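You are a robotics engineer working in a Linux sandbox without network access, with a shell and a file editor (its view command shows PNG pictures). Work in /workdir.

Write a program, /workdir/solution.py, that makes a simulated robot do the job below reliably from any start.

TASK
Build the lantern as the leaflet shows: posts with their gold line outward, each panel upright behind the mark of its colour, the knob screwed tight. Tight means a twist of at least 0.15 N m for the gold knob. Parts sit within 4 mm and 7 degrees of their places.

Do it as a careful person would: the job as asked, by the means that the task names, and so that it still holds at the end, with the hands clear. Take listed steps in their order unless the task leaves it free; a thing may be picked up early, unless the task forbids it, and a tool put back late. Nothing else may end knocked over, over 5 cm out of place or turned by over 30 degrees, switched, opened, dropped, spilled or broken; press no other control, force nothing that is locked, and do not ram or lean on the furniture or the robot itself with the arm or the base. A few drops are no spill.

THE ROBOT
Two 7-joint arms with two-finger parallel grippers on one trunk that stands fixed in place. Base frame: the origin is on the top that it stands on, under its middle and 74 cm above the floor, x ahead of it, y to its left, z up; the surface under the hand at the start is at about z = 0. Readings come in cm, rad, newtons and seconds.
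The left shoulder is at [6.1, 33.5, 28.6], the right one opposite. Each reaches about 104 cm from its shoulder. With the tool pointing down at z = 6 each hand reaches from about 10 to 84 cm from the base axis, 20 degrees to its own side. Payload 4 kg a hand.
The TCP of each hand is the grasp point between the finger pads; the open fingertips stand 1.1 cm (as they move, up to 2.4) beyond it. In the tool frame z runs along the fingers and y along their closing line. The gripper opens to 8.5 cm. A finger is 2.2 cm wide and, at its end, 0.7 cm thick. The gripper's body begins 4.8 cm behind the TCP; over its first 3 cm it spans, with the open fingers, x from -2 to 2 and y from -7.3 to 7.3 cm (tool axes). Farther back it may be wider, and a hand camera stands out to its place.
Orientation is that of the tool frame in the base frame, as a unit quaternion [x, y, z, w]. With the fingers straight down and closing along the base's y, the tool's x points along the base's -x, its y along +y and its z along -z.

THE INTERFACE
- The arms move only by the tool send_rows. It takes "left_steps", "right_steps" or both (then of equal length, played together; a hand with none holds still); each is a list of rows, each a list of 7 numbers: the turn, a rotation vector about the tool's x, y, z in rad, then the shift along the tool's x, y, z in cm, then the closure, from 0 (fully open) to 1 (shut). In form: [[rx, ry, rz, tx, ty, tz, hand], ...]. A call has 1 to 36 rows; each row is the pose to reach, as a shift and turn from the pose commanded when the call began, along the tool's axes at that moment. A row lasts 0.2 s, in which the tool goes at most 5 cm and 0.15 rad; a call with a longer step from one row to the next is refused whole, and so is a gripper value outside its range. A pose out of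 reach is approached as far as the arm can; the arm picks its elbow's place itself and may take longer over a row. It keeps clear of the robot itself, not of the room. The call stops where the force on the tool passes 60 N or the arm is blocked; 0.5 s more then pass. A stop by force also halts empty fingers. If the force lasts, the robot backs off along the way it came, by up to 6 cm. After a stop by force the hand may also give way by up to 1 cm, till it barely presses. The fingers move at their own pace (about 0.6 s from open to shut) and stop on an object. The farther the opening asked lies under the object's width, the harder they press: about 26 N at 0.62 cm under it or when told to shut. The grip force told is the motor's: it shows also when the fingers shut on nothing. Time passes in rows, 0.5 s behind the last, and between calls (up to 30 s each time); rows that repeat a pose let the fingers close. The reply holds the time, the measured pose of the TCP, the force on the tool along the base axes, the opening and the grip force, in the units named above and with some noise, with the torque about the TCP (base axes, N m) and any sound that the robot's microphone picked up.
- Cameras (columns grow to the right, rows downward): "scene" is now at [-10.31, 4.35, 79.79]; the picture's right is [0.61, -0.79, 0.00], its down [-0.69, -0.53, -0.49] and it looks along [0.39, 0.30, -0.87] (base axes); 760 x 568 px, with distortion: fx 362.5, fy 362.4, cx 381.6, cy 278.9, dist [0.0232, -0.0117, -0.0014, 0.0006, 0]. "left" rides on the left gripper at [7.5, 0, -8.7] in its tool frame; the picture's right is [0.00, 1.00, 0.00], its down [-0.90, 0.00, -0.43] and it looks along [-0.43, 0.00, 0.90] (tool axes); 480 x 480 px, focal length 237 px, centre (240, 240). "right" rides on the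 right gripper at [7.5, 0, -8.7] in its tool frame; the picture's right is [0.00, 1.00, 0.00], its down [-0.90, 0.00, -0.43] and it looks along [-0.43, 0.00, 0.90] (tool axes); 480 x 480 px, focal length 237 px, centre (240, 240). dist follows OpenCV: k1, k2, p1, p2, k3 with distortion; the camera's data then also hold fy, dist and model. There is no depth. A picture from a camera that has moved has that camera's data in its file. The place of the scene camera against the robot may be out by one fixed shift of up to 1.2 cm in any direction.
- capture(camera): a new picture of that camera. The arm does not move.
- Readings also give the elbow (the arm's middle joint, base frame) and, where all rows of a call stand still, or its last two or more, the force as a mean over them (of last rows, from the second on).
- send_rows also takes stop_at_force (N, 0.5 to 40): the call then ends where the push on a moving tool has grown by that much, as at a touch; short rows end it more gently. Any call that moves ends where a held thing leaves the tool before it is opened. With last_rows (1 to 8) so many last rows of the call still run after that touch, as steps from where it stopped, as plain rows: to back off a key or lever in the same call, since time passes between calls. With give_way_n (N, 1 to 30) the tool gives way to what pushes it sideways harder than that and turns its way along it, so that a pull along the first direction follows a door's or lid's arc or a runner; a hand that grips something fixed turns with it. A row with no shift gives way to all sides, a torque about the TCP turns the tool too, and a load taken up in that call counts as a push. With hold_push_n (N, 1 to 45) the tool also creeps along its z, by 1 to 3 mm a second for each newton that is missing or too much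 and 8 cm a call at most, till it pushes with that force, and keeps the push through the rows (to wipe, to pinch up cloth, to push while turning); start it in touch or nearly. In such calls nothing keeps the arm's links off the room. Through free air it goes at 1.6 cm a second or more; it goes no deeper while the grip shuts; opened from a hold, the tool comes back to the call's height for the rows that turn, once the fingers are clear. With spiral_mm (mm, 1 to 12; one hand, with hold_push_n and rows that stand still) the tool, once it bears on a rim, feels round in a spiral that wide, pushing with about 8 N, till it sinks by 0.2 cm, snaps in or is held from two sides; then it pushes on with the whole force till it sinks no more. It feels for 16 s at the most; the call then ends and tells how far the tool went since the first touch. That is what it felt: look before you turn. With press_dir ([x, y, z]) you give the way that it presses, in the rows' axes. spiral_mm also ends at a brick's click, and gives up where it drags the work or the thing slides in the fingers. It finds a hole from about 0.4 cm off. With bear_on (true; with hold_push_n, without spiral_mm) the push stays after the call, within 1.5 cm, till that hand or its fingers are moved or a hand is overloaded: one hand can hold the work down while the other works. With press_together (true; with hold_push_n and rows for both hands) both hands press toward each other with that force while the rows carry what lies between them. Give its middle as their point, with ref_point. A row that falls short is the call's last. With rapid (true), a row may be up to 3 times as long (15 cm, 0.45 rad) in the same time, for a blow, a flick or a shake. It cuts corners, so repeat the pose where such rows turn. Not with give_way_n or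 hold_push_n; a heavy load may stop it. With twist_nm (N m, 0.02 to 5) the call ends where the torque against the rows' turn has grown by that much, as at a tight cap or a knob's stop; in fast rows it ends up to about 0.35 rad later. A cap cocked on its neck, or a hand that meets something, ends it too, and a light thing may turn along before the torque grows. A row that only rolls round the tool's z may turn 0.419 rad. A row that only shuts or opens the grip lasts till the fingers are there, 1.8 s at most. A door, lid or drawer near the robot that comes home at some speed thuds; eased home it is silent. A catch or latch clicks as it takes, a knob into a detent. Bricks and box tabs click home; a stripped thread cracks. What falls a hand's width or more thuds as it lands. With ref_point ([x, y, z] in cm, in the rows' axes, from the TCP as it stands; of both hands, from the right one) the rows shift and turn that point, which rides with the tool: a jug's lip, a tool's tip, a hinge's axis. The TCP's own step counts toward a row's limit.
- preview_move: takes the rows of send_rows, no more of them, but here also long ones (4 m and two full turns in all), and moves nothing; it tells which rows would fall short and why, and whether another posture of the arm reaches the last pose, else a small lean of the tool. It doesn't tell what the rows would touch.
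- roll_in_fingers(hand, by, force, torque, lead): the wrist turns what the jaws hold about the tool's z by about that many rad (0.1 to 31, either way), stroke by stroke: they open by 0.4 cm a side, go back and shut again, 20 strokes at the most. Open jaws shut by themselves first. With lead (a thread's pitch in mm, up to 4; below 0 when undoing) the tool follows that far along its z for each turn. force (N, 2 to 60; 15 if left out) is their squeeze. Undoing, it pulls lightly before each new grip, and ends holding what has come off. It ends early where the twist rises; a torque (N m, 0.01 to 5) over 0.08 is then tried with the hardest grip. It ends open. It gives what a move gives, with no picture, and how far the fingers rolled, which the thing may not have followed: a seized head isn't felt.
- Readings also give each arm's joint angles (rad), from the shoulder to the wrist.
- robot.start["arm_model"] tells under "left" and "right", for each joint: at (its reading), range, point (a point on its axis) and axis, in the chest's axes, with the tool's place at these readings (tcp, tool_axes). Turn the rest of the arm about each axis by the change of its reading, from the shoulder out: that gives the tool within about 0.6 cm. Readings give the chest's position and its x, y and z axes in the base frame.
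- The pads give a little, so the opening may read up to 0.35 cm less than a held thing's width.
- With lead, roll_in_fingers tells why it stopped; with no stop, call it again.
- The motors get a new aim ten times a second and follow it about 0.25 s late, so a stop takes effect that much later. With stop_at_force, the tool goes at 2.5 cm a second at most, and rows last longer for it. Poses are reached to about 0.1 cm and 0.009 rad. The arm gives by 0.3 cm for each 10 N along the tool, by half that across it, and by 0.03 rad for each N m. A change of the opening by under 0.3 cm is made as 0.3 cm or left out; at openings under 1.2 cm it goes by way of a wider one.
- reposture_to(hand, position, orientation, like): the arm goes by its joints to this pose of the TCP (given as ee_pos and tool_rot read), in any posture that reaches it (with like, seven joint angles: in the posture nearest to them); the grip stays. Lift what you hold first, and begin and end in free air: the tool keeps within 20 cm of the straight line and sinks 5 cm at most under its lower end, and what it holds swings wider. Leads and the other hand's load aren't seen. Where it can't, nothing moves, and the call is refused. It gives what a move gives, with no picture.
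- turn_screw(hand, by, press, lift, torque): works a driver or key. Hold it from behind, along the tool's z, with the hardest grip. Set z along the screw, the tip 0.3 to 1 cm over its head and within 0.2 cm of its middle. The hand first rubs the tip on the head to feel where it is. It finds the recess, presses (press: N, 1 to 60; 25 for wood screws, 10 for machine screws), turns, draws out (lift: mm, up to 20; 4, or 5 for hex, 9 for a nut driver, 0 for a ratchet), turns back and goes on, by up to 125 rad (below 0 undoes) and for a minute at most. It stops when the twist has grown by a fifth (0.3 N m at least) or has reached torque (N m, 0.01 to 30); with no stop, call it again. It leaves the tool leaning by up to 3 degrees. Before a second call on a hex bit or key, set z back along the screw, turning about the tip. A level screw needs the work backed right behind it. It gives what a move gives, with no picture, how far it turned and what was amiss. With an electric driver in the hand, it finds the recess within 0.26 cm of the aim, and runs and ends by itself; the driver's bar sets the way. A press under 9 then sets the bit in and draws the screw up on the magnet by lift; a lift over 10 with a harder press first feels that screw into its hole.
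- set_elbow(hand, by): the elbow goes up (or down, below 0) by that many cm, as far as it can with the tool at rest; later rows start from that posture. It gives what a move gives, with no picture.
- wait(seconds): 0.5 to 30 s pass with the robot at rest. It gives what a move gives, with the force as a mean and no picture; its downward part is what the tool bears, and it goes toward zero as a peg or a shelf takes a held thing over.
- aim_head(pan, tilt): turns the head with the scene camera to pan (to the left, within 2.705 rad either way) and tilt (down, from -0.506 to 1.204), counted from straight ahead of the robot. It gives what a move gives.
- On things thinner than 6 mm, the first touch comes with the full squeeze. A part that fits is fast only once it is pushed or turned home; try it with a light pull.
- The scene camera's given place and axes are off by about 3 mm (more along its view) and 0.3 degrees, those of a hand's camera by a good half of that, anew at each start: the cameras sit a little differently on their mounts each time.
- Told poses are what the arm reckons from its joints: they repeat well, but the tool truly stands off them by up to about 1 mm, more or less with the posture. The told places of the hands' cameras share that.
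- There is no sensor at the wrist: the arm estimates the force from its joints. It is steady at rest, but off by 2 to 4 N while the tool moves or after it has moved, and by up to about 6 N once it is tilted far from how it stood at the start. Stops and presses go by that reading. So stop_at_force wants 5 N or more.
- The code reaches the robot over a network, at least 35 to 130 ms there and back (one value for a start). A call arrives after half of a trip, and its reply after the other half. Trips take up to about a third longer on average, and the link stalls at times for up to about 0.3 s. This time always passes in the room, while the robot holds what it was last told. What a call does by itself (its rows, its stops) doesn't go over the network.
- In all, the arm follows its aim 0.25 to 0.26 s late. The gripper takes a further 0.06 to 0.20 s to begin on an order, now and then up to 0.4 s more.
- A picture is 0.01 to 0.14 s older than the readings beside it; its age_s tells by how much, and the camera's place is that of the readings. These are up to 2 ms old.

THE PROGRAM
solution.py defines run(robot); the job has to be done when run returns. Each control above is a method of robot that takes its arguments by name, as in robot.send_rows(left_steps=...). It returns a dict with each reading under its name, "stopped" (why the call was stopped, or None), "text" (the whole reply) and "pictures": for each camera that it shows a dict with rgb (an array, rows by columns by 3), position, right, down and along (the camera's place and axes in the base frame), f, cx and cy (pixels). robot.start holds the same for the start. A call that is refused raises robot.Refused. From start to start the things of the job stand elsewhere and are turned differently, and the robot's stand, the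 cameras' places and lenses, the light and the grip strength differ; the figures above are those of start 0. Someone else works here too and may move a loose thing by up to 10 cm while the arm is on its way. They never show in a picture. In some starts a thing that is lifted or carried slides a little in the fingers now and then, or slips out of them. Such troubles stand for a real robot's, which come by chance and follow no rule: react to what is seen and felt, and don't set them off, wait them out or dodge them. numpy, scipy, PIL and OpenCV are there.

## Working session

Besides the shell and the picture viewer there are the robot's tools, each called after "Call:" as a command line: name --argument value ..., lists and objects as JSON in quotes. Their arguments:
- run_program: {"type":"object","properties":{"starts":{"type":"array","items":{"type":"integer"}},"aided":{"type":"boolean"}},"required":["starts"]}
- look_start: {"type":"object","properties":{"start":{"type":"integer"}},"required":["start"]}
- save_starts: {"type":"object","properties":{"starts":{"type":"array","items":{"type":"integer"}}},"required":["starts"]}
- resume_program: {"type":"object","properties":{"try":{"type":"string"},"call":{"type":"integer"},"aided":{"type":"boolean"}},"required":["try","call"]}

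Start 0 reads:
time_s: 0.0
left_ee_pos: [43.12, 45.53, 31.25]
left_tool_rot: [0.0, 1.0, 0.0, 0.0]
left_wrist_force: [0.0, 0.0, 0.0]
left_ft_torque: [0.0, 0.0, 0.0]
left_gripper_width: 8.52
left_finger_force: 0.0
left_joint angles: [0.272, 0.239, 0.77, 1.627, -0.169, 1.346, -2.621]
left_elbow: [16.19, 30.91, 69.4]
right_ee_pos: [37.43, 4.2, 30.68]
right_tool_rot: [0.0, 1.0, 0.001, 0.0]
right_wrist_force: [0.0, 0.0, 0.0]
right_ft_torque: [0.0, 0.0, 0.0]
right_gripper_width: 8.52
right_finger_force: 0.1
right_joint angles: [0.915, 0.431, 0.077, 1.306, -0.033, 1.405, 2.302]
right_elbow: [17.21, -19.39, 66.81]
chest position: [-0.0, -0.01, 28.59]
chest axes: [[1.0, -0.0002, 0.0], [0.0002, 1.0, 0.0], [0.0, 0.0, 1.0]]
head pan, tilt: [0.653, 1.061]
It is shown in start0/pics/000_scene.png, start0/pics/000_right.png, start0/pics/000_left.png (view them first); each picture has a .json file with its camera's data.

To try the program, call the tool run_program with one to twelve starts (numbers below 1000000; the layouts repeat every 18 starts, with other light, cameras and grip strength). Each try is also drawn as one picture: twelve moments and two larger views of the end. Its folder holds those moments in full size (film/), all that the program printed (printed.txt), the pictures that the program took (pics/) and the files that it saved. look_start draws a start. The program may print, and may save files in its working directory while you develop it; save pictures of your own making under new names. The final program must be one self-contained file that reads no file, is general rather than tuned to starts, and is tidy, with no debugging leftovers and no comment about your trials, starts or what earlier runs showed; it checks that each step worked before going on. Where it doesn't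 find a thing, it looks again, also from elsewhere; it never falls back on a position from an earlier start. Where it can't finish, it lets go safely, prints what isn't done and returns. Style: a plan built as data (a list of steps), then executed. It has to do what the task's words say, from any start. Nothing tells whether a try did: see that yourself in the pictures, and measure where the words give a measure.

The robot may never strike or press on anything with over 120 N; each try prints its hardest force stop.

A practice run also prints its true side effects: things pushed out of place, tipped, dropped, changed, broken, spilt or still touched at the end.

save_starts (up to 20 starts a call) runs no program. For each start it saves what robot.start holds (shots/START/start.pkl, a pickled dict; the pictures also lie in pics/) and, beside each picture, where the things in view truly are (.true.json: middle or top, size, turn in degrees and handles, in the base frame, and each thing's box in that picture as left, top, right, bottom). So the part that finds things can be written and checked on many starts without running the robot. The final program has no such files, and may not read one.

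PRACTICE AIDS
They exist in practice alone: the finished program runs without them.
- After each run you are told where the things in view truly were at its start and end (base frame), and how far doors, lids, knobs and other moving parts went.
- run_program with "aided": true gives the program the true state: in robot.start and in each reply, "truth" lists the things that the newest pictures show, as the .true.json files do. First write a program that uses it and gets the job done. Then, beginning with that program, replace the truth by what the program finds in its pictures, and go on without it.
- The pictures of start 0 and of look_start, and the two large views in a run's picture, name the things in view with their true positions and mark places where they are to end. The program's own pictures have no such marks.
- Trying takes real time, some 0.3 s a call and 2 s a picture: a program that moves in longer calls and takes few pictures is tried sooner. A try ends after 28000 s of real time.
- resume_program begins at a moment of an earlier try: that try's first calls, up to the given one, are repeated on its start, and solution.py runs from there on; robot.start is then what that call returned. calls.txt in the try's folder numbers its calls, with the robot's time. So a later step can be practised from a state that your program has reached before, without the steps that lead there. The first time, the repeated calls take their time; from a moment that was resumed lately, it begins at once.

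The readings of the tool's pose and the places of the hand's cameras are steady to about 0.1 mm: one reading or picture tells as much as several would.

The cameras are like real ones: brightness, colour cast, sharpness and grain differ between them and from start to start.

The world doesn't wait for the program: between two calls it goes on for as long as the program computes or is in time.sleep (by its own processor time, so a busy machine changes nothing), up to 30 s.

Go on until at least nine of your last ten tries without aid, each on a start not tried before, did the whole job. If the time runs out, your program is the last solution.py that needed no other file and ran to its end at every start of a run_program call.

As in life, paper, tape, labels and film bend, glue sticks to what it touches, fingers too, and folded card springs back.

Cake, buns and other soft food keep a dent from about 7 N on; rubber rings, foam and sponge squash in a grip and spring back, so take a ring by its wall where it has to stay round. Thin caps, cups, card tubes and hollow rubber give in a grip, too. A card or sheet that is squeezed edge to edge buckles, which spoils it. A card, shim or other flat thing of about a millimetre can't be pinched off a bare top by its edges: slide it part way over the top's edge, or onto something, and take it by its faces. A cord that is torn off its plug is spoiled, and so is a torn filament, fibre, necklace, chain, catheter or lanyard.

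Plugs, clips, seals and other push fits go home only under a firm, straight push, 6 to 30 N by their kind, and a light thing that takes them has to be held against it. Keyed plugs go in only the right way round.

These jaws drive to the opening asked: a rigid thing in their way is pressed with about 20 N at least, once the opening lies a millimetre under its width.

```bash
cd /workdir; ls -laR . | head -50; for f in start0/pics/*.json; do echo $f; cat $f; echo; done; nproc; free -g; python3 -c "import cv2, scipy, numpy; print(cv2.__version__, scipy.__version__, numpy.__version__)"
```

```text
.:
total 16
drwxr-xr-x  4 agent agent 4096 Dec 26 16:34 .
drwxr-xr-x 22 root  root  4096 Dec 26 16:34 ..
drwxr-xr-x  2 agent agent 4096 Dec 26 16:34 pics
drwxr-xr-x  3 agent agent 4096 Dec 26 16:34 start0

./pics:
total 8
drwxr-xr-x 2 agent agent 4096 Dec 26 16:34 .
drwxr-xr-x 4 agent agent 4096 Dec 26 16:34 ..

./start0:
total 12
drwxr-xr-x 3 agent agent 4096 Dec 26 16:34 .
drwxr-xr-x 4 agent agent 4096 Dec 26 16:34 ..
drwxr-xr-x 2 agent agent 4096 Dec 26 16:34 pics

./start0/pics:
total 1252
drwxr-xr-x 2 agent agent   4096 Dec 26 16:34 .
drwxr-xr-x 3 agent agent   4096 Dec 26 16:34 ..
-rw-r--r-- 1 agent agent    193 Jan  1  1970 000_left.json
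-rw-r--r-- 1 agent agent 329132 Jan  1  1970 000_left.png
-rw-r--r-- 1 agent agent    191 Jan  1  1970 000_right.json
-rw-r--r-- 1 agent agent 345145 Jan  1  1970 000_right.png
-rw-r--r-- 1 agent agent    273 Jan  1  1970 000_scene.json
-rw-r--r-- 1 agent agent 580201 Jan  1  1970 000_scene.png
start0/pics/000_left.json
{"position": [35.64, 45.54, 39.99], "right": [0.0026, 1.0, 0.0005], "down": [0.9029, -0.0026, 0.4299], "along": [0.4299, -0.0006, -0.9029], "f": 237.0, "cx": 240.0, "cy": 240.0, "age_s": 0.044}
start0/pics/000_right.json
{"position": [29.88, 4.23, 39.31], "right": [0.0016, 1.0, 0.0019], "down": [0.9025, -0.0022, 0.4307], "along": [0.4307, 0.0011, -0.9025], "f": 237.0, "cx": 240.0, "cy": 240.0, "age_s": 0.021}
start0/pics/000_scene.json
{"position": [-10.31, 4.35, 79.79], "right": [0.6067, -0.7949, 0.0], "down": [-0.694, -0.5297, -0.4876], "along": [0.3876, 0.2959, -0.8731], "f": 362.5, "cx": 381.6, "cy": 278.9, "fy": 362.4, "dist": [0.0232, -0.0117, -0.0014, 0.0006, 0], "model": "radial", "age_s": 0.028}
2
               total        used        free      shared  buff/cache   available
Mem:               3           0           3           0           0           3
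Swap:              0           0           0
4.12.0 1.16.1 2.3.5
```

View /workdir/start0/pics/000_scene.png

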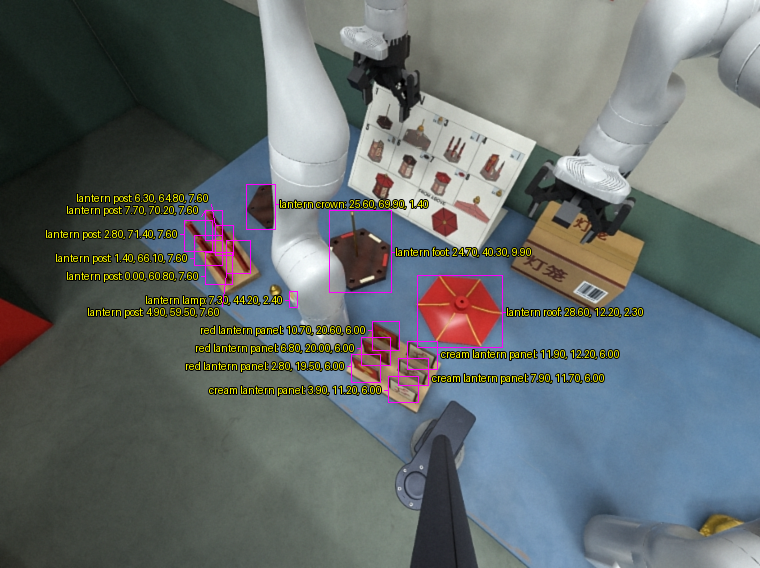

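View /workdir/start0/pics/000_right.png

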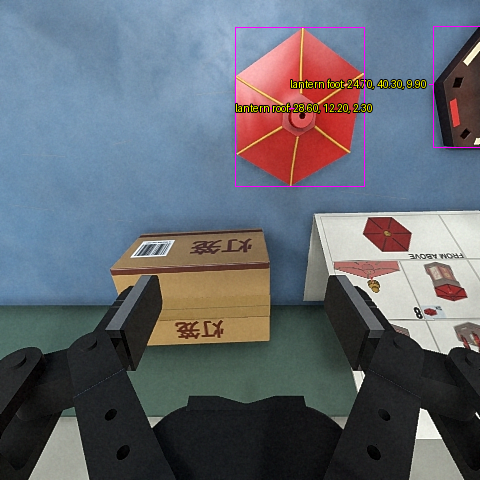

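View /workdir/start0/pics/000_left.png

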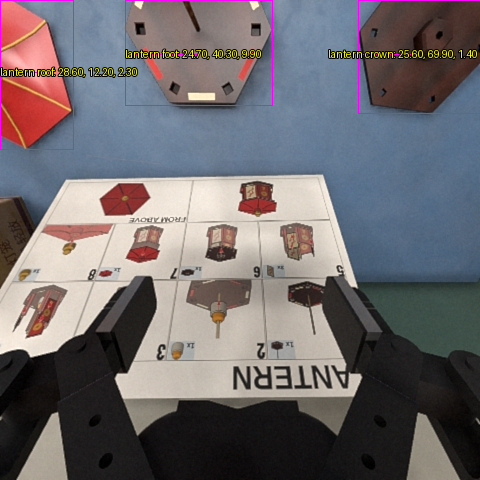

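Call:
save_starts --starts '[0,1,2,3,4,5,6,7,8,9,10,11,12,13,14,15,16,17]'

```text
shots/0: start.pkl, pics/000_scene.true.json, pics/000_right.true.json, pics/000_left.true.json
shots/1: start.pkl, pics/000_scene.true.json, pics/000_right.true.json, pics/000_left.true.json
shots/2: start.pkl, pics/000_scene.true.json, pics/000_right.true.json, pics/000_left.true.json
shots/3: start.pkl, pics/000_scene.true.json, pics/000_right.true.json, pics/000_left.true.json
shots/4: start.pkl, pics/000_scene.true.json, pics/000_right.true.json, pics/000_left.true.json
shots/5: start.pkl, pics/000_scene.true.json, pics/000_right.true.json, pics/000_left.true.json
shots/6: start.pkl, pics/000_scene.true.json, pics/000_right.true.json, pics/000_left.true.json
shots/7: start.pkl, pics/000_scene.true.json, pics/000_right.true.json, pics/000_left.true.json
shots/8: start.pkl, pics/000_scene.true.json, pics/000_right.true.json, pics/000_left.true.json
shots/9: start.pkl, pics/000_scene.true.json, pics/000_right.true.json, pics/000_left.true.json
shots/10: start.pkl, pics/000_scene.true.json, pics/000_right.true.json, pics/000_left.true.json
shots/11: start.pkl, pics/000_scene.true.json, pics/000_right.true.json, pics/000_left.true.json
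shots/12: start.pkl, pics/000_scene.true.json, pics/000_right.true.json, pics/000_left.true.json
shots/13: start.pkl, pics/000_scene.true.json, pics/000_right.true.json, pics/000_left.true.json
shots/14: start.pkl, pics/000_scene.true.json, pics/000_right.true.json, pics/000_left.true.json
shots/15: start.pkl, pics/000_scene.true.json, pics/000_right.true.json, pics/000_left.true.json
shots/16: start.pkl, pics/000_scene.true.json, pics/000_right.true.json, pics/000_left.true.json
shots/17: start.pkl, pics/000_scene.true.json, pics/000_right.true.json, pics/000_left.true.json
```

Call:
look_start --start 1

```text
time_s: 0.0
left_ee_pos: [42.69, 50.81, 31.4]
left_tool_rot: [0.0, 1.0, 0.0, 0.0]
left_wrist_force: [0.0, 0.0, 0.0]
left_ft_torque: [0.0, 0.0, 0.0]
left_gripper_width: 8.53
left_finger_force: 0.0
left_joint angles: [0.059, 0.272, 0.682, 1.571, -0.175, 1.361, -2.501]
left_elbow: [17.69, 33.0, 68.99]
right_ee_pos: [37.52, 1.24, 25.84]
right_tool_rot: [-0.003, 1.0, -0.001, 0.0]
right_wrist_force: [0.0, 0.0, 0.0]
right_ft_torque: [0.0, 0.0, 0.0]
right_gripper_width: 8.53
right_finger_force: 0.0
right_joint angles: [0.812, 0.414, -0.021, 1.492, 0.01, 1.237, 2.313]
right_elbow: [18.0, -21.09, 67.09]
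chest position: [-0.02, -0.0, 28.57]
chest axes: [[1.0, 0.0002, 0.0], [-0.0002, 1.0, 0.0], [0.0, 0.0, 1.0]]
head pan, tilt: [0.84, 0.806]
pictures: runs/002_start1/pics/000_scene.png, runs/002_start1/pics/000_right.png, runs/002_start1/pics/000_left.png
```

```bash
cd /workdir; ls shots/0 shots/0/pics; cat shots/0/pics/000_scene.true.json; echo; python3 -c "
import pickle
d=pickle.load(open('shots/0/start.pkl','rb'))
for k,v in d.items():
    if k=='pictures':
        for c,p in v.items(): print(c,{a:(b if a!='rgb' else b.shape) for a,b in p.items()})
    else: print(k,':',v)
"
```

```text
shots/0:
pics
start.pkl

shots/0/pics:
000_left.json
000_left.png
000_left.true.json
000_right.json
000_right.png
000_right.true.json
000_scene.json
000_scene.png
000_scene.true.json
{"time_s": 0.0, "things": [{"name": "lantern foot", "centre": [24.7, 40.3, 9.9], "size": [18.4, 15.9, 19.7], "yaw": 29.0, "tilt": 0, "foot_top_z": [0.0, 19.7], "box": [329, 210, 391, 292]}, {"name": "lantern lamp", "centre": [7.3, 44.2, 2.4], "size": [4.0, 3.8, 4.8], "yaw": -159.0, "tilt": 0, "foot_top_z": [0.0, 4.8], "box": [289, 291, 297, 307]}, {"name": "lantern post", "centre": [2.8, 71.4, 7.6], "size": [1.6, 2.2, 13.6], "yaw": 165.0, "tilt": 0, "foot_top_z": [0.9, 14.4], "box": [184, 220, 212, 251]}, {"name": "red lantern panel", "centre": [2.8, 19.5, 6.0], "size": [6.2, 0.4, 10.8], "yaw": -82.0, "tilt": 2, "foot_top_z": [0.6, 11.4], "box": [351, 354, 380, 382]}, {"name": "lantern post", "centre": [1.4, 66.1, 7.6], "size": [1.6, 2.2, 13.6], "yaw": 165.0, "tilt": 0, "foot_top_z": [0.9, 14.4], "box": [194, 235, 222, 265]}, {"name": "cream lantern panel", "centre": [3.9, 11.2, 6.0], "size": [6.2, 0.4, 10.8], "yaw": -82.0, "tilt": 2, "foot_top_z": [0.6, 11.4], "box": [388, 376, 418, 402]}, {"name": "lantern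 post", "centre": [0.0, 60.8, 7.6], "size": [1.6, 2.2, 13.6], "yaw": 165.0, "tilt": 0, "foot_top_z": [0.9, 14.4], "box": [205, 252, 232, 284]}, {"name": "red lantern panel", "centre": [6.8, 20.0, 6.0], "size": [6.2, 0.4, 10.8], "yaw": -82.0, "tilt": 2, "foot_top_z": [0.6, 11.4], "box": [361, 337, 390, 365]}, {"name": "lantern post", "centre": [7.7, 70.2, 7.6], "size": [1.6, 2.2, 13.6], "yaw": 165.0, "tilt": 0, "foot_top_z": [0.9, 14.4], "box": [205, 210, 222, 240]}, {"name": "cream lantern panel", "centre": [7.9, 11.7, 6.0], "size": [6.2, 0.4, 10.8], "yaw": -82.0, "tilt": 2, "foot_top_z": [0.6, 11.4], "box": [398, 358, 428, 385]}, {"name": "lantern post", "centre": [6.3, 64.8, 7.6], "size": [1.6, 2.2, 13.6], "yaw": 165.0, "tilt": 0, "foot_top_z": [0.9, 14.4], "box": [215, 225, 233, 255]}, {"name": "red lantern panel", "centre": [10.7, 20.6, 6.0], "size": [6.2, 0.4, 10.8], "yaw": -82.0, "tilt": 2, "foot_top_z": [0.6, 11.4], "box": [372, 321, 399, 350]}, {"name": "lantern post", "centre": [4.9, 59.5, 7.6], "size": [1.6, 2.2, 13.6], "yaw": 165.0, "tilt": 0, "foot_top_z": [0.9, 14.4], "box": [226, 240, 250, 273]}, {"name": "cream lantern panel", "centre": [11.9, 12.2, 6.0], "size": [6.2, 0.4, 10.8], "yaw": -82.0, "tilt": 2, "foot_top_z": [0.6, 11.4], "box": [407, 341, 437, 369]}, {"name": "lantern crown", "centre": [25.6, 69.9, 1.4], "size": [18.0, 15.7, 2.8], "yaw": 143.0, "tilt": 0, "foot_top_z": [0.0, 2.8], "box": [246, 184, 275, 229]}, {"name": "lantern roof", "centre": [28.6, 12.2, 2.3], "size": [20.0, 17.3, 4.6], "yaw": 1.0, "tilt": 0, "foot_top_z": [0.0, 4.6], "box": [417, 275, 502, 347]}]}
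stopped : None
text : time_s: 0.0
left_ee_pos: [43.12, 45.53, 31.25]
left_tool_rot: [0.0, 1.0, 0.0, 0.0]
left_wrist_force: [0.0, 0.0, 0.0]
left_ft_torque: [0.0, 0.0, 0.0]
left_gripper_width: 8.52
left_finger_force: 0.0
left_joint angles: [0.272, 0.239, 0.77, 1.627, -0.169, 1.346, -2.621]
left_elbow: [16.19, 30.91, 69.4]
right_ee_pos: [37.43, 4.2, 30.68]
right_tool_rot: [0.0, 1.0, 0.001, 0.0]
right_wrist_force: [0.0, 0.0, 0.0]
right_ft_torque: [0.0, 0.0, 0.0]
right_gripper_width: 8.52
right_finger_force: 0.1
right_joint angles: [0.915, 0.431, 0.077, 1.306, -0.033, 1.405, 2.302]
right_elbow: [17.21, -19.39, 66.81]
chest position: [-0.0, -0.01, 28.59]
chest axes: [[1.0, -0.0002, 0.0], [0.0002, 1.0, 0.0], [0.0, 0.0, 1.0]]
head pan, tilt: [0.653, 1.061]
time_s : 0.0
left_ee_pos : [43.12, 45.53, 31.25]
left_tool_rot : [0.0, 1.0, 0.0, 0.0]
left_wrist_force : [0.0, 0.0, 0.0]
left_ft_torque : [0.0, 0.0, 0.0]
left_gripper_width : 8.52
left_finger_force : 0.0
left_joint angles : [0.272, 0.239, 0.77, 1.627, -0.169, 1.346, -2.621]
left_elbow : [16.19, 30.91, 69.4]
right_ee_pos : [37.43, 4.2, 30.68]
right_tool_rot : [0.0, 1.0, 0.001, 0.0]
right_wrist_force : [0.0, 0.0, 0.0]
right_ft_torque : [0.0, 0.0, 0.0]
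right_gripper_width : 8.52
right_finger_force : 0.1
right_joint angles : [0.915, 0.431, 0.077, 1.306, -0.033, 1.405, 2.302]
right_elbow : [17.21, -19.39, 66.81]
chest position : [-0.0, -0.01, 28.59]
chest axes : [[1.0, -0.0002, 0.0], [0.0002, 1.0, 0.0], [0.0, 0.0, 1.0]]
head pan, tilt : [0.653, 1.061]
scene {'position': array([-10.31,   4.35,  79.79]), 'right': array([ 0.6067, -0.7949,  0.    ]), 'down': array([-0.694 , -0.5297, -0.4876]), 'along': array([ 0.3876,  0.2959, -0.8731]), 'f': 362.5, 'cx': 381.6, 'cy': 278.9, 'fy': 362.4, 'dist': array([ 0.0232, -0.0117, -0.0014,  0.0006,  0.    ]), 'model': 'radial', 'age_s': 0.028, 'rgb': (568, 760, 3)}
right {'position': array([29.88,  4.23, 39.31]), 'right': array([0.0016, 1.    , 0.0019]), 'down': array([ 0.9025, -0.0022,  0.4307]), 'along': array([ 0.4307,  0.0011, -0.9025]), 'f': 237.0, 'cx': 240.0, 'cy': 240.0, 'age_s': 0.021, 'rgb': (480, 480, 3)}
left {'position': array([35.64, 45.54, 39.99]), 'right': array([2.6e-03, 1.0e+00, 5.0e-04]), 'down': array([ 0.9029, -0.0026,  0.4299]), 'along': array([ 4.299e-01, -6.000e-04, -9.029e-01]), 'f': 237.0, 'cx': 240.0, 'cy': 240.0, 'age_s': 0.044, 'rgb': (480, 480, 3)}
arm_model : {'left': {'at': [0.27262, 0.23981, 0.76899, 1.62577, -0.17, 1.34513, -2.62096], 'range': [[-3.05433, 3.05433], [-2.19911, 2.19911], [-3.05433, 3.05433], [0.03491, 2.53073], [-3.05433, 3.05433], [-2.04204, 2.04204], [-3.05433, 3.05433]], 'point': [[6.0, 33.0, -12.83], [6.14, 33.52, 0.0], [11.13, 32.79, 20.44], [16.23, 30.88, 40.77], [34.15, 40.42, 36.0], [43.12, 45.54, 33.63], [43.12, 45.53, 16.88]], 'axis': [[0.0, 0.0, -1.0], [0.2693, 0.963, 0.0], [0.2287, -0.064, 0.9714], [-0.457, 0.874, 0.1651], [0.8457, 0.4845, -0.2238], [-0.497, 0.8677, 0.0003], [-0.0002, 0.0002, -1.0]], 'slides': [False, False,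 False, False, False, False, False], 'tcp': [43.12, 45.53, 2.68], 'tool_axes': [[-1.0, 0.0005, 0.0002], [0.0005, 1.0, 0.0002], [-0.0002, 0.0002, -1.0]]}, 'right': {'at': [0.91473, 0.4311, 0.07714, 1.30533, -0.03316, 1.40464, 2.30279], 'range': [[-3.05433, 3.05433], [-2.19911, 2.19911], [-3.05433, 3.05433], [0.03491, 2.53073], [-3.05433, 3.05433], [-2.04204, 2.04204], [-3.05433, 3.05433]], 'point': [[6.0, -33.0, -12.83], [6.43, -33.33, 0.0], [12.29, -26.75, 19.12], [17.18, -19.36, 38.21], [30.44, -3.64, 34.78], [37.4, 4.15, 33.04], [37.4, 4.19, 16.3]], 'axis': [[0.0, 0.0, 1.0], [-0.7924, 0.61, 0.0], [-0.2549, -0.3311, -0.9085], [-0.7474, 0.6636, -0.0322], [-0.6589, -0.7342, 0.1637], [-0.7441, 0.668, 0.0006], [-0.0007, -0.0016, 1.0]], 'slides': [False, False, False, False, False, False, False], 'tcp': [37.41, 4.21, 2.09], 'tool_axes': [[-1.0, -0.0004, -0.0007], [-0.0004, 1.0, 0.0016], [0.0007, 0.0016, -1.0]]}}
```

View /workdir/runs/002_start1/pics/000_scene.png

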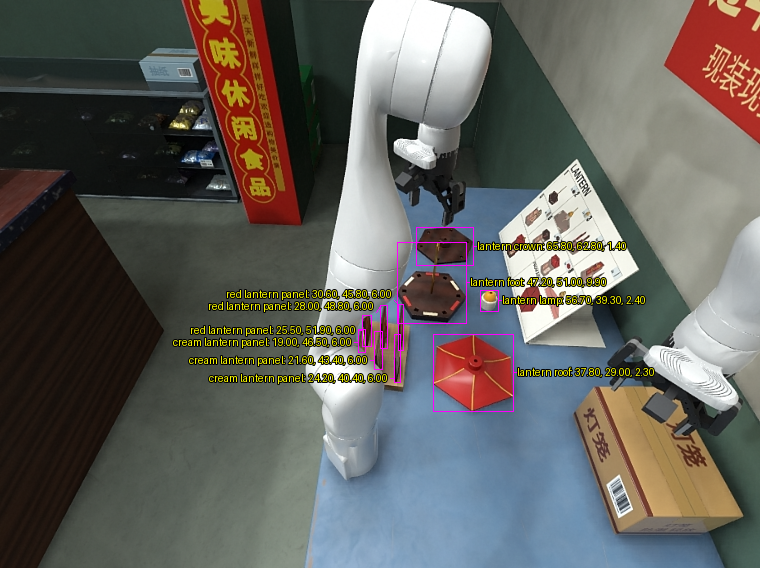

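```bash
cd /workdir; mkdir -p dev; cat > dev/mont.py <<'E'
import sys, cv2, numpy as np
out=sys.argv[1]; cols=int(sys.argv[2]); sc=float(sys.argv[3]); fs=sys.argv[4:]
ims=[cv2.resize(cv2.imread(f),None,fx=sc,fy=sc,interpolation=cv2.INTER_CUBIC if sc>1 else cv2.INTER_AREA) for f in fs]
h=max(i.shape[0] for i in ims); w=max(i.shape[1] for i in ims)
rows=(len(ims)+cols-1)//cols
M=np.zeros((rows*h,cols*w,3),np.uint8)
for k,(i,f) in enumerate(zip(ims,fs)):
    cv2.putText(i,f[-30:],(3,12),cv2.FONT_HERSHEY_SIMPLEX,0.4,(0,255,255),1)
    M[k//cols*h:k//cols*h+i.shape[0],k%cols*w:k%cols*w+i.shape[1]]=i
cv2.imwrite(out,M)
E
python3 dev/mont.py dev/m1.png 3 0.85 shots/{0,1,2,3,4,5,6,7,8}/pics/000_scene.png; python3 dev/mont.py dev/m2.png 3 0.85 shots/{9,10,11,12,13,14,15,16,17}/pics/000_scene.png
python3 - <<'E'
import json,pickle
for s in range(18):
    seen={}
    for c in ['scene','left','right']:
        for t in json.load(open(f'/workdir/shots/{s}/pics/000_{c}.true.json'))['things']:
            seen[(t['name'],tuple(t['centre']))]=t
    d=pickle.load(open(f'/workdir/shots/{s}/start.pkl','rb'))
    print('---',s,d['left_ee_pos'],d['right_ee_pos'],d['head pan, tilt'] if 'head pan, tilt' in d else '', d['pictures']['scene']['position'],d['pictures']['scene']['f'],d['pictures']['left']['f'])
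    done=set()
    for k in sorted(seen):
        t=seen[k]
        if t['name'] in done and ('post' in t['name'] or 'panel' in t['name']): continue
        done.add(t['name'])
        print('   ',t['name'],t['centre'],t['size'],t['yaw'],t['tilt'],t['foot_top_z'])
E
```

```text
--- 0 [43.12, 45.53, 31.25] [37.43, 4.2, 30.68] [0.653, 1.061] [-10.31   4.35  79.79] 362.5 237.0
    cream lantern panel [3.9, 11.2, 6.0] [6.2, 0.4, 10.8] -82.0 2 [0.6, 11.4]
    lantern crown [25.6, 69.9, 1.4] [18.0, 15.7, 2.8] 143.0 0 [0.0, 2.8]
    lantern foot [24.7, 40.3, 9.9] [18.4, 15.9, 19.7] 29.0 0 [0.0, 19.7]
    lantern lamp [7.3, 44.2, 2.4] [4.0, 3.8, 4.8] -159.0 0 [0.0, 4.8]
    lantern post [0.0, 60.8, 7.6] [1.6, 2.2, 13.6] 165.0 0 [0.9, 14.4]
    lantern roof [28.6, 12.2, 2.3] [20.0, 17.3, 4.6] 1.0 0 [0.0, 4.6]
    red lantern panel [2.8, 19.5, 6.0] [6.2, 0.4, 10.8] -82.0 2 [0.6, 11.4]
--- 1 [42.69, 50.81, 31.4] [37.52, 1.24, 25.84] [0.84, 0.806] [-10.08   6.59  81.85] 398.8 237.0
    cream lantern panel [19.0, 46.5, 6.0] [6.2, 0.4, 10.8] -140.0 2 [0.6, 11.4]
    lantern crown [65.8, 62.8, 1.4] [18.0, 15.7, 2.8] -154.0 0 [0.0, 2.8]
    lantern foot [47.2, 51.0, 9.9] [18.4, 15.9, 19.7] 131.0 0 [0.0, 19.7]
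    lantern lamp [56.7, 39.3, 2.4] [4.0, 3.8, 4.8] 118.0 0 [0.0, 4.8]
    lantern post [47.1, 76.8, 7.6] [1.6, 2.2, 13.6] 126.0 0 [0.9, 14.4]
    lantern roof [37.8, 29.0, 2.3] [20.0, 17.3, 4.6] -142.0 0 [0.0, 4.6]
    red lantern panel [25.5, 51.9, 6.0] [6.2, 0.4, 10.8] -140.0 2 [0.6, 11.4]
--- 2 [46.97, 58.77, 25.21] [37.38, 4.21, 25.98] [0.489, 0.925] [-8.82  3.82 80.84] 324.7 237.0
    cream lantern panel [19.0, 40.5, 6.0] [6.2, 0.4, 10.8] -126.0 2 [0.6, 11.4]
    lantern crown [65.2, 67.3, 1.4] [18.0, 15.7, 2.8] -122.0 0 [0.0, 2.8]
    lantern foot [54.1, 48.0, 9.9] [18.4, 15.9, 19.7] 44.0 0 [0.0, 19.7]
    lantern lamp [40.2, 50.8, 2.4] [4.0, 3.8, 4.8] -42.0 0 [0.0, 4.8]
    lantern post [46.0, 74.4, 7.6] [1.6, 2.2, 13.6] 139.0 0 [0.9, 14.4]
    lantern roof [41.9, 30.8, 2.3] [20.0, 17.3, 4.6] 134.0 0 [0.0, 4.6]
    red lantern panel [23.9, 47.3, 6.0] [6.2, 0.4, 10.8] -126.0 2 [0.6, 11.4]
--- 3 [43.23, 61.59, 27.58] [37.2, 5.44, 30.6] [0.62, 0.984] [-9.71  4.48 80.37] 341.7 237.0
    cream lantern panel [19.9, 48.9, 6.0] [6.2, 0.4, 10.8] -130.0 2 [0.6, 11.4]
    lantern crown [71.6, 71.4, 1.4] [18.0, 15.7, 2.8] -126.0 0 [0.0, 2.8]
    lantern foot [52.1, 47.7, 9.9] [18.4, 15.9, 19.7] 53.0 0 [0.0, 19.7]
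    lantern lamp [58.9, 62.2, 2.4] [4.0, 3.8, 4.8] 121.0 0 [0.0, 4.8]
    lantern post [49.5, 75.7, 7.6] [1.6, 2.2, 13.6] 132.0 0 [0.9, 14.4]
    lantern roof [29.4, 28.9, 2.3] [20.0, 17.3, 4.6] -133.0 0 [0.0, 4.6]
    red lantern panel [25.3, 55.4, 6.0] [6.2, 0.4, 10.8] -130.0 2 [0.6, 11.4]
--- 4 [41.3, 58.05, 32.77] [37.57, 2.25, 31.68] [0.833, 0.908] [-10.45   6.1   80.98] 381.7 237.0
    cream lantern panel [18.5, 44.3, 6.0] [6.2, 0.4, 10.8] -141.0 2 [0.6, 11.4]
    lantern crown [67.5, 64.7, 1.4] [18.0, 15.7, 2.8] -142.0 0 [0.0, 2.8]
    lantern foot [52.7, 44.1, 9.9] [18.4, 15.9, 19.7] -147.0 0 [0.0, 19.7]
    lantern lamp [38.8, 52.9, 2.4] [4.0, 3.8, 4.8] -73.0 0 [0.0, 4.8]
    lantern post [45.8, 71.5, 7.6] [1.6, 2.2, 13.6] 126.0 0 [0.9, 14.4]
    lantern roof [35.9, 27.8, 2.3] [20.0, 17.3, 4.6] -141.0 0 [0.0, 4.6]
    red lantern panel [25.0, 49.6, 6.0] [6.2, 0.4, 10.8] -141.0 2 [0.6, 11.4]
--- 5 [20.86, 78.2, 29.54] [37.02, 6.58, 31.56] [0.511, 0.866] [-8.58  4.17 81.33] 320.1 237.0
    cream lantern panel [23.1, 50.3, 6.0] [6.2, 0.4, 10.8] -158.0 2 [0.6, 11.4]
    lantern crown [73.6, 71.4, 1.4] [18.0, 15.7, 2.8] -127.0 0 [0.0, 2.8]
    lantern foot [62.1, 51.7, 9.9] [18.4, 15.9, 19.7] -39.0 0 [0.0, 19.7]
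    lantern lamp [49.8, 62.7, 2.4] [4.0, 3.8, 4.8] -144.0 0 [0.0, 4.8]
    lantern post [53.1, 76.4, 7.6] [1.6, 2.2, 13.6] 134.0 0 [0.9, 14.4]
    lantern roof [40.9, 31.2, 2.3] [20.0, 17.3, 4.6] 47.0 0 [0.0, 4.6]
    red lantern panel [30.9, 53.4, 6.0] [6.2, 0.4, 10.8] -158.0 2 [0.6, 11.4]
--- 6 [47.76, 58.1, 24.83] [37.35, 4.66, 27.83] [0.475, 0.855] [-8.37  3.92 81.43] 402.2 237.0
    cream lantern panel [18.0, 43.5, 6.0] [6.2, 0.4, 10.8] -142.0 2 [0.6, 11.4]
    lantern crown [76.4, 64.5, 1.4] [18.0, 15.7, 2.8] -131.0 0 [0.0, 2.8]
    lantern foot [53.4, 48.0, 9.9] [18.4, 15.9, 19.7] 1.0 0 [0.0, 19.7]
    lantern lamp [37.7, 60.4, 2.4] [4.0, 3.8, 4.8] -148.0 0 [0.0, 4.8]
    lantern post [49.6, 78.8, 7.6] [1.6, 2.2, 13.6] 122.0 0 [0.9, 14.4]
    lantern roof [37.7, 22.1, 2.3] [20.0, 17.3, 4.6] 43.0 0 [0.0, 4.6]
    red lantern panel [24.7, 48.7, 6.0] [6.2, 0.4, 10.8] -142.0 2 [0.6, 11.4]
--- 7 [20.87, 78.17, 29.55] [37.63, 0.21, 33.14] [0.735, 0.97] [-10.19   5.24  80.47] 362.4 237.0
    cream lantern panel [21.2, 52.0, 6.0] [6.2, 0.4, 10.8] -136.0 2 [0.6, 11.4]
    lantern crown [74.1, 67.4, 1.4] [18.0, 15.7, 2.8] -126.0 0 [0.0, 2.8]
    lantern foot [55.2, 49.8, 9.9] [18.4, 15.9, 19.7] 70.0 0 [0.0, 19.7]
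    lantern lamp [67.5, 87.1, 2.4] [4.0, 3.8, 4.8] 173.0 0 [0.0, 4.8]
    lantern post [53.7, 74.4, 7.6] [1.6, 2.2, 13.6] 136.0 0 [0.9, 14.4]
    lantern roof [34.1, 28.4, 2.3] [20.0, 17.3, 4.6] -53.0 0 [0.0, 4.6]
    red lantern panel [27.2, 57.8, 6.0] [6.2, 0.4, 10.8] -136.0 2 [0.6, 11.4]
--- 8 [36.76, 56.36, 32.73] [37.08, 6.05, 29.23] [0.581, 0.895] [-9.04  4.56 81.08] 330.4 237.0
    cream lantern panel [20.7, 49.2, 6.0] [6.2, 0.4, 10.8] -145.0 2 [0.6, 11.4]
    lantern crown [80.5, 62.6, 1.4] [18.0, 15.7, 2.8] -44.0 0 [0.0, 2.8]
    lantern foot [53.3, 53.6, 9.9] [18.4, 15.9, 19.7] -46.0 0 [0.0, 19.7]
    lantern lamp [40.7, 66.3, 2.4] [4.0, 3.8, 4.8] 84.0 0 [0.0, 4.8]
    lantern post [46.6, 73.5, 7.6] [1.6, 2.2, 13.6] 143.0 0 [0.9, 14.4]
    lantern roof [36.3, 27.0, 2.3] [20.0, 17.3, 4.6] -46.0 0 [0.0, 4.6]
    red lantern panel [27.6, 53.9, 6.0] [6.2, 0.4, 10.8] -145.0 2 [0.6, 11.4]
--- 9 [40.82, 46.57, 33.66] [37.01, 6.69, 22.21] [0.792, 0.857] [-9.99  6.1  81.4 ] 372.3 237.0
    cream lantern panel [26.3, 44.8, 6.0] [6.2, 0.4, 10.8] -97.0 2 [0.6, 11.4]
    lantern crown [82.7, 85.0, 1.4] [18.0, 15.7, 2.8] 16.0 0 [0.0, 2.8]
    lantern foot [68.6, 61.6, 9.9] [18.4, 15.9, 19.7] -23.0 0 [0.0, 19.7]
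    lantern lamp [55.3, 48.0, 2.4] [4.0, 3.8, 4.8] 17.0 0 [0.0, 4.8]
    lantern post [52.0, 76.5, 7.6] [1.6, 2.2, 13.6] 143.0 0 [0.9, 14.4]
    lantern roof [42.6, 26.4, 2.3] [20.0, 17.3, 4.6] 30.0 0 [0.0, 4.6]
    red lantern panel [27.3, 53.1, 6.0] [6.2, 0.4, 10.8] -97.0 2 [0.6, 11.4]
--- 10 [42.14, 46.27, 30.85] [37.63, 0.5, 28.36] [0.37, 1.014] [-9.    2.71 80.14] 332.3 237.0
    cream lantern panel [18.6, 38.5, 6.0] [6.2, 0.4, 10.8] -125.0 2 [0.6, 11.4]
    gold knob [34.4, 53.4, 1.3] [2.8, 2.7, 3.3] 112.0 90 [0.0, 2.7]
    lantern crown [71.7, 63.4, 1.4] [18.0, 15.7, 2.8] -168.0 0 [0.0, 2.8]
    lantern foot [52.1, 47.8, 9.9] [18.4, 15.9, 19.7] 65.0 0 [0.0, 19.7]
    lantern lamp [40.5, 63.9, 2.4] [4.0, 3.8, 4.8] -148.0 0 [0.0, 4.8]
    lantern post [49.3, 73.2, 7.6] [1.6, 2.2, 13.6] 134.0 0 [0.9, 14.4]
    lantern roof [36.9, 28.0, 2.3] [20.0, 17.3, 4.6] 145.0 0 [0.0, 4.6]
    red lantern panel [20.1, 47.7, 6.0] [6.2, 0.4, 10.8] -125.0 2 [0.6, 11.4]
--- 11 [38.32, 55.15, 34.11] [37.3, 4.79, 32.73] [0.998, 0.963] [-11.73   6.61  80.53] 330.5 237.0
    cream lantern panel [18.4, 43.5, 6.0] [6.2, 0.4, 10.8] -133.0 2 [0.6, 11.4]
    lantern crown [74.8, 73.5, 1.4] [18.0, 15.7, 2.8] 99.0 0 [0.0, 2.8]
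    lantern foot [57.6, 51.2, 9.9] [18.4, 15.9, 19.7] 34.0 0 [0.0, 19.7]
    lantern lamp [30.0, 65.9, 2.4] [4.0, 3.8, 4.8] -173.0 0 [0.0, 4.8]
    lantern post [42.6, 71.1, 7.6] [1.6, 2.2, 13.6] 133.0 0 [0.9, 14.4]
    lantern roof [38.6, 33.2, 2.3] [20.0, 17.3, 4.6] -141.0 0 [0.0, 4.6]
    red lantern panel [24.2, 49.6, 6.0] [6.2, 0.4, 10.8] -133.0 2 [0.6, 11.4]
--- 12 [43.16, 62.58, 31.93] [37.62, 0.5, 31.28] [0.813, 0.782] [-9.82  6.54 82.06] 403.6 237.0
    cream lantern panel [19.3, 39.6, 6.0] [6.2, 0.4, 10.8] -128.0 2 [0.6, 11.4]
    gold knob [33.7, 55.1, 1.3] [2.8, 2.7, 3.3] -138.0 90 [0.0, 2.7]
    lantern crown [66.1, 60.8, 1.4] [18.0, 15.7, 2.8] -47.0 0 [0.0, 2.8]
    lantern foot [48.2, 48.4, 9.9] [18.4, 15.9, 19.7] 132.0 0 [0.0, 19.7]
    lantern lamp [41.4, 62.0, 2.4] [4.0, 3.8, 4.8] -155.0 0 [0.0, 4.8]
    lantern post [52.2, 75.1, 7.6] [1.6, 2.2, 13.6] 151.0 0 [0.9, 14.4]
    lantern roof [36.0, 29.6, 2.3] [20.0, 17.3, 4.6] -120.0 0 [0.0, 4.6]
    red lantern panel [21.2, 48.7, 6.0] [6.2, 0.4, 10.8] -128.0 2 [0.6, 11.4]
--- 13 [20.71, 78.21, 24.47] [37.17, 5.93, 26.48] [0.824, 0.862] [-10.2    6.27  81.36] 372.6 237.0
    cream lantern panel [20.5, 39.4, 6.0] [6.2, 0.4, 10.8] -145.0 2 [0.6, 11.4]
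    gold knob [33.6, 58.2, 1.7] [2.8, 2.7, 3.3] -160.0 0 [0.0, 3.3]
    lantern carton [43.7, -4.8, 6.0] [22.0, 15.0, 12.0] -132.0 0 [0.0, 12.0]
    lantern crown [80.9, 60.8, 1.4] [18.0, 15.7, 2.8] 170.0 0 [0.0, 2.8]
    lantern foot [50.1, 48.5, 9.9] [18.4, 15.9, 19.7] -61.0 0 [0.0, 19.7]
    lantern lamp [41.4, 65.9, 2.4] [4.0, 3.8, 4.8] -166.0 0 [0.0, 4.8]
    lantern post [43.2, 73.9, 7.6] [1.6, 2.2, 13.6] 134.0 0 [0.9, 14.4]
    lantern roof [35.2, 27.0, 2.3] [20.0, 17.3, 4.6] -110.0 0 [0.0, 4.6]
    red lantern panel [22.8, 50.8, 6.0] [6.2, 0.4, 10.8] -145.0 2 [0.6, 11.4]
--- 14 [16.78, 66.24, 31.2] [37.02, 6.5, 27.25] [0.555, 0.869] [-8.78  4.47 81.3 ] 392.6 237.0
    cream lantern panel [18.5, 40.1, 6.0] [6.2, 0.4, 10.8] -113.0 2 [0.6, 11.4]
    lantern crown [75.8, 71.4, 1.4] [18.0, 15.7, 2.8] -93.0 0 [0.0, 2.8]
    lantern foot [50.4, 49.4, 9.9] [18.4, 15.9, 19.7] 35.0 0 [0.0, 19.7]
    lantern lamp [42.5, 64.9, 2.4] [4.0, 3.8, 4.8] 107.0 0 [0.0, 4.8]
    lantern post [50.4, 77.2, 7.6] [1.6, 2.2, 13.6] 136.0 0 [0.9, 14.4]
    lantern roof [36.5, 25.1, 2.3] [20.0, 17.3, 4.6] 55.0 0 [0.0, 4.6]
    red lantern panel [21.8, 47.9, 6.0] [6.2, 0.4, 10.8] -113.0 2 [0.6, 11.4]
--- 15 [40.73, 48.04, 32.61] [37.23, 5.65, 25.67] [0.721, 0.731] [-9.04  6.11 82.53] 332.3 237.0
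    cream lantern panel [29.6, 57.1, 6.0] [6.2, 0.4, 10.8] -135.0 2 [0.6, 11.4]
    lantern crown [80.7, 71.9, 1.4] [18.0, 15.7, 2.8] -162.0 0 [0.0, 2.8]
    lantern foot [56.8, 49.8, 9.9] [18.4, 15.9, 19.7] -148.0 0 [0.0, 19.7]
    lantern lamp [39.5, 71.9, 2.4] [4.0, 3.8, 4.8] 1.0 0 [0.0, 4.8]
    lantern post [51.6, 75.4, 7.6] [1.6, 2.2, 13.6] 151.0 0 [0.9, 14.4]
    lantern roof [37.5, 30.3, 2.3] [20.0, 17.3, 4.6] -150.0 0 [0.0, 4.6]
    red lantern panel [35.5, 63.0, 6.0] [6.2, 0.4, 10.8] -135.0 2 [0.6, 11.4]
--- 16 [20.56, 78.06, 24.27] [37.6, 0.35, 25.48] [0.426, 0.96] [-8.81  3.26 80.55] 304.3 237.0
    cream lantern panel [20.2, 42.3, 6.0] [6.2, 0.4, 10.8] -125.0 2 [0.6, 11.4]
    gold knob [38.1, 59.8, 1.7] [2.8, 2.7, 3.3] -138.0 0 [0.0, 3.3]
    lantern crown [70.8, 63.5, 1.4] [18.0, 15.7, 2.8] 173.0 0 [0.0, 2.8]
    lantern foot [47.1, 42.0, 9.9] [18.4, 15.9, 19.7] 123.0 0 [0.0, 19.7]
    lantern lamp [43.4, 67.5, 2.4] [4.0, 3.8, 4.8] -136.0 0 [0.0, 4.8]
    lantern post [49.9, 79.9, 7.6] [1.6, 2.2, 13.6] 129.0 0 [0.9, 14.4]
    lantern roof [37.7, 17.0, 2.3] [20.0, 17.3, 4.6] 42.0 0 [0.0, 4.6]
    red lantern panel [21.7, 51.4, 6.0] [6.2, 0.4, 10.8] -125.0 2 [0.6, 11.4]
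--- 17 [20.66, 78.14, 24.22] [36.98, 6.94, 31.7] [0.983, 0.78] [-11.     7.49  82.09] 320.6 237.0
    cream lantern panel [20.9, 39.1, 6.0] [6.2, 0.4, 10.8] -129.0 2 [0.6, 11.4]
    gold knob [41.8, 57.2, 1.3] [2.8, 2.7, 3.3] -33.0 90 [0.0, 2.7]
    lantern carton [43.7, -4.8, 6.0] [22.0, 15.0, 12.0] -132.0 0 [0.0, 12.0]
    lantern crown [72.9, 66.6, 1.4] [18.0, 15.7, 2.8] 33.0 0 [0.0, 2.8]
    lantern foot [56.3, 49.3, 9.9] [18.4, 15.9, 19.7] 161.0 0 [0.0, 19.7]
    lantern lamp [36.3, 51.9, 2.4] [4.0, 3.8, 4.8] 138.0 0 [0.0, 4.8]
    lantern post [43.7, 69.7, 7.6] [1.6, 2.2, 13.6] 142.0 0 [0.9, 14.4]
    lantern roof [34.0, 29.1, 2.3] [20.0, 17.3, 4.6] 148.0 0 [0.0, 4.6]
    red lantern panel [19.9, 50.7, 6.0] [6.2, 0.4, 10.8] -129.0 2 [0.6, 11.4]
```

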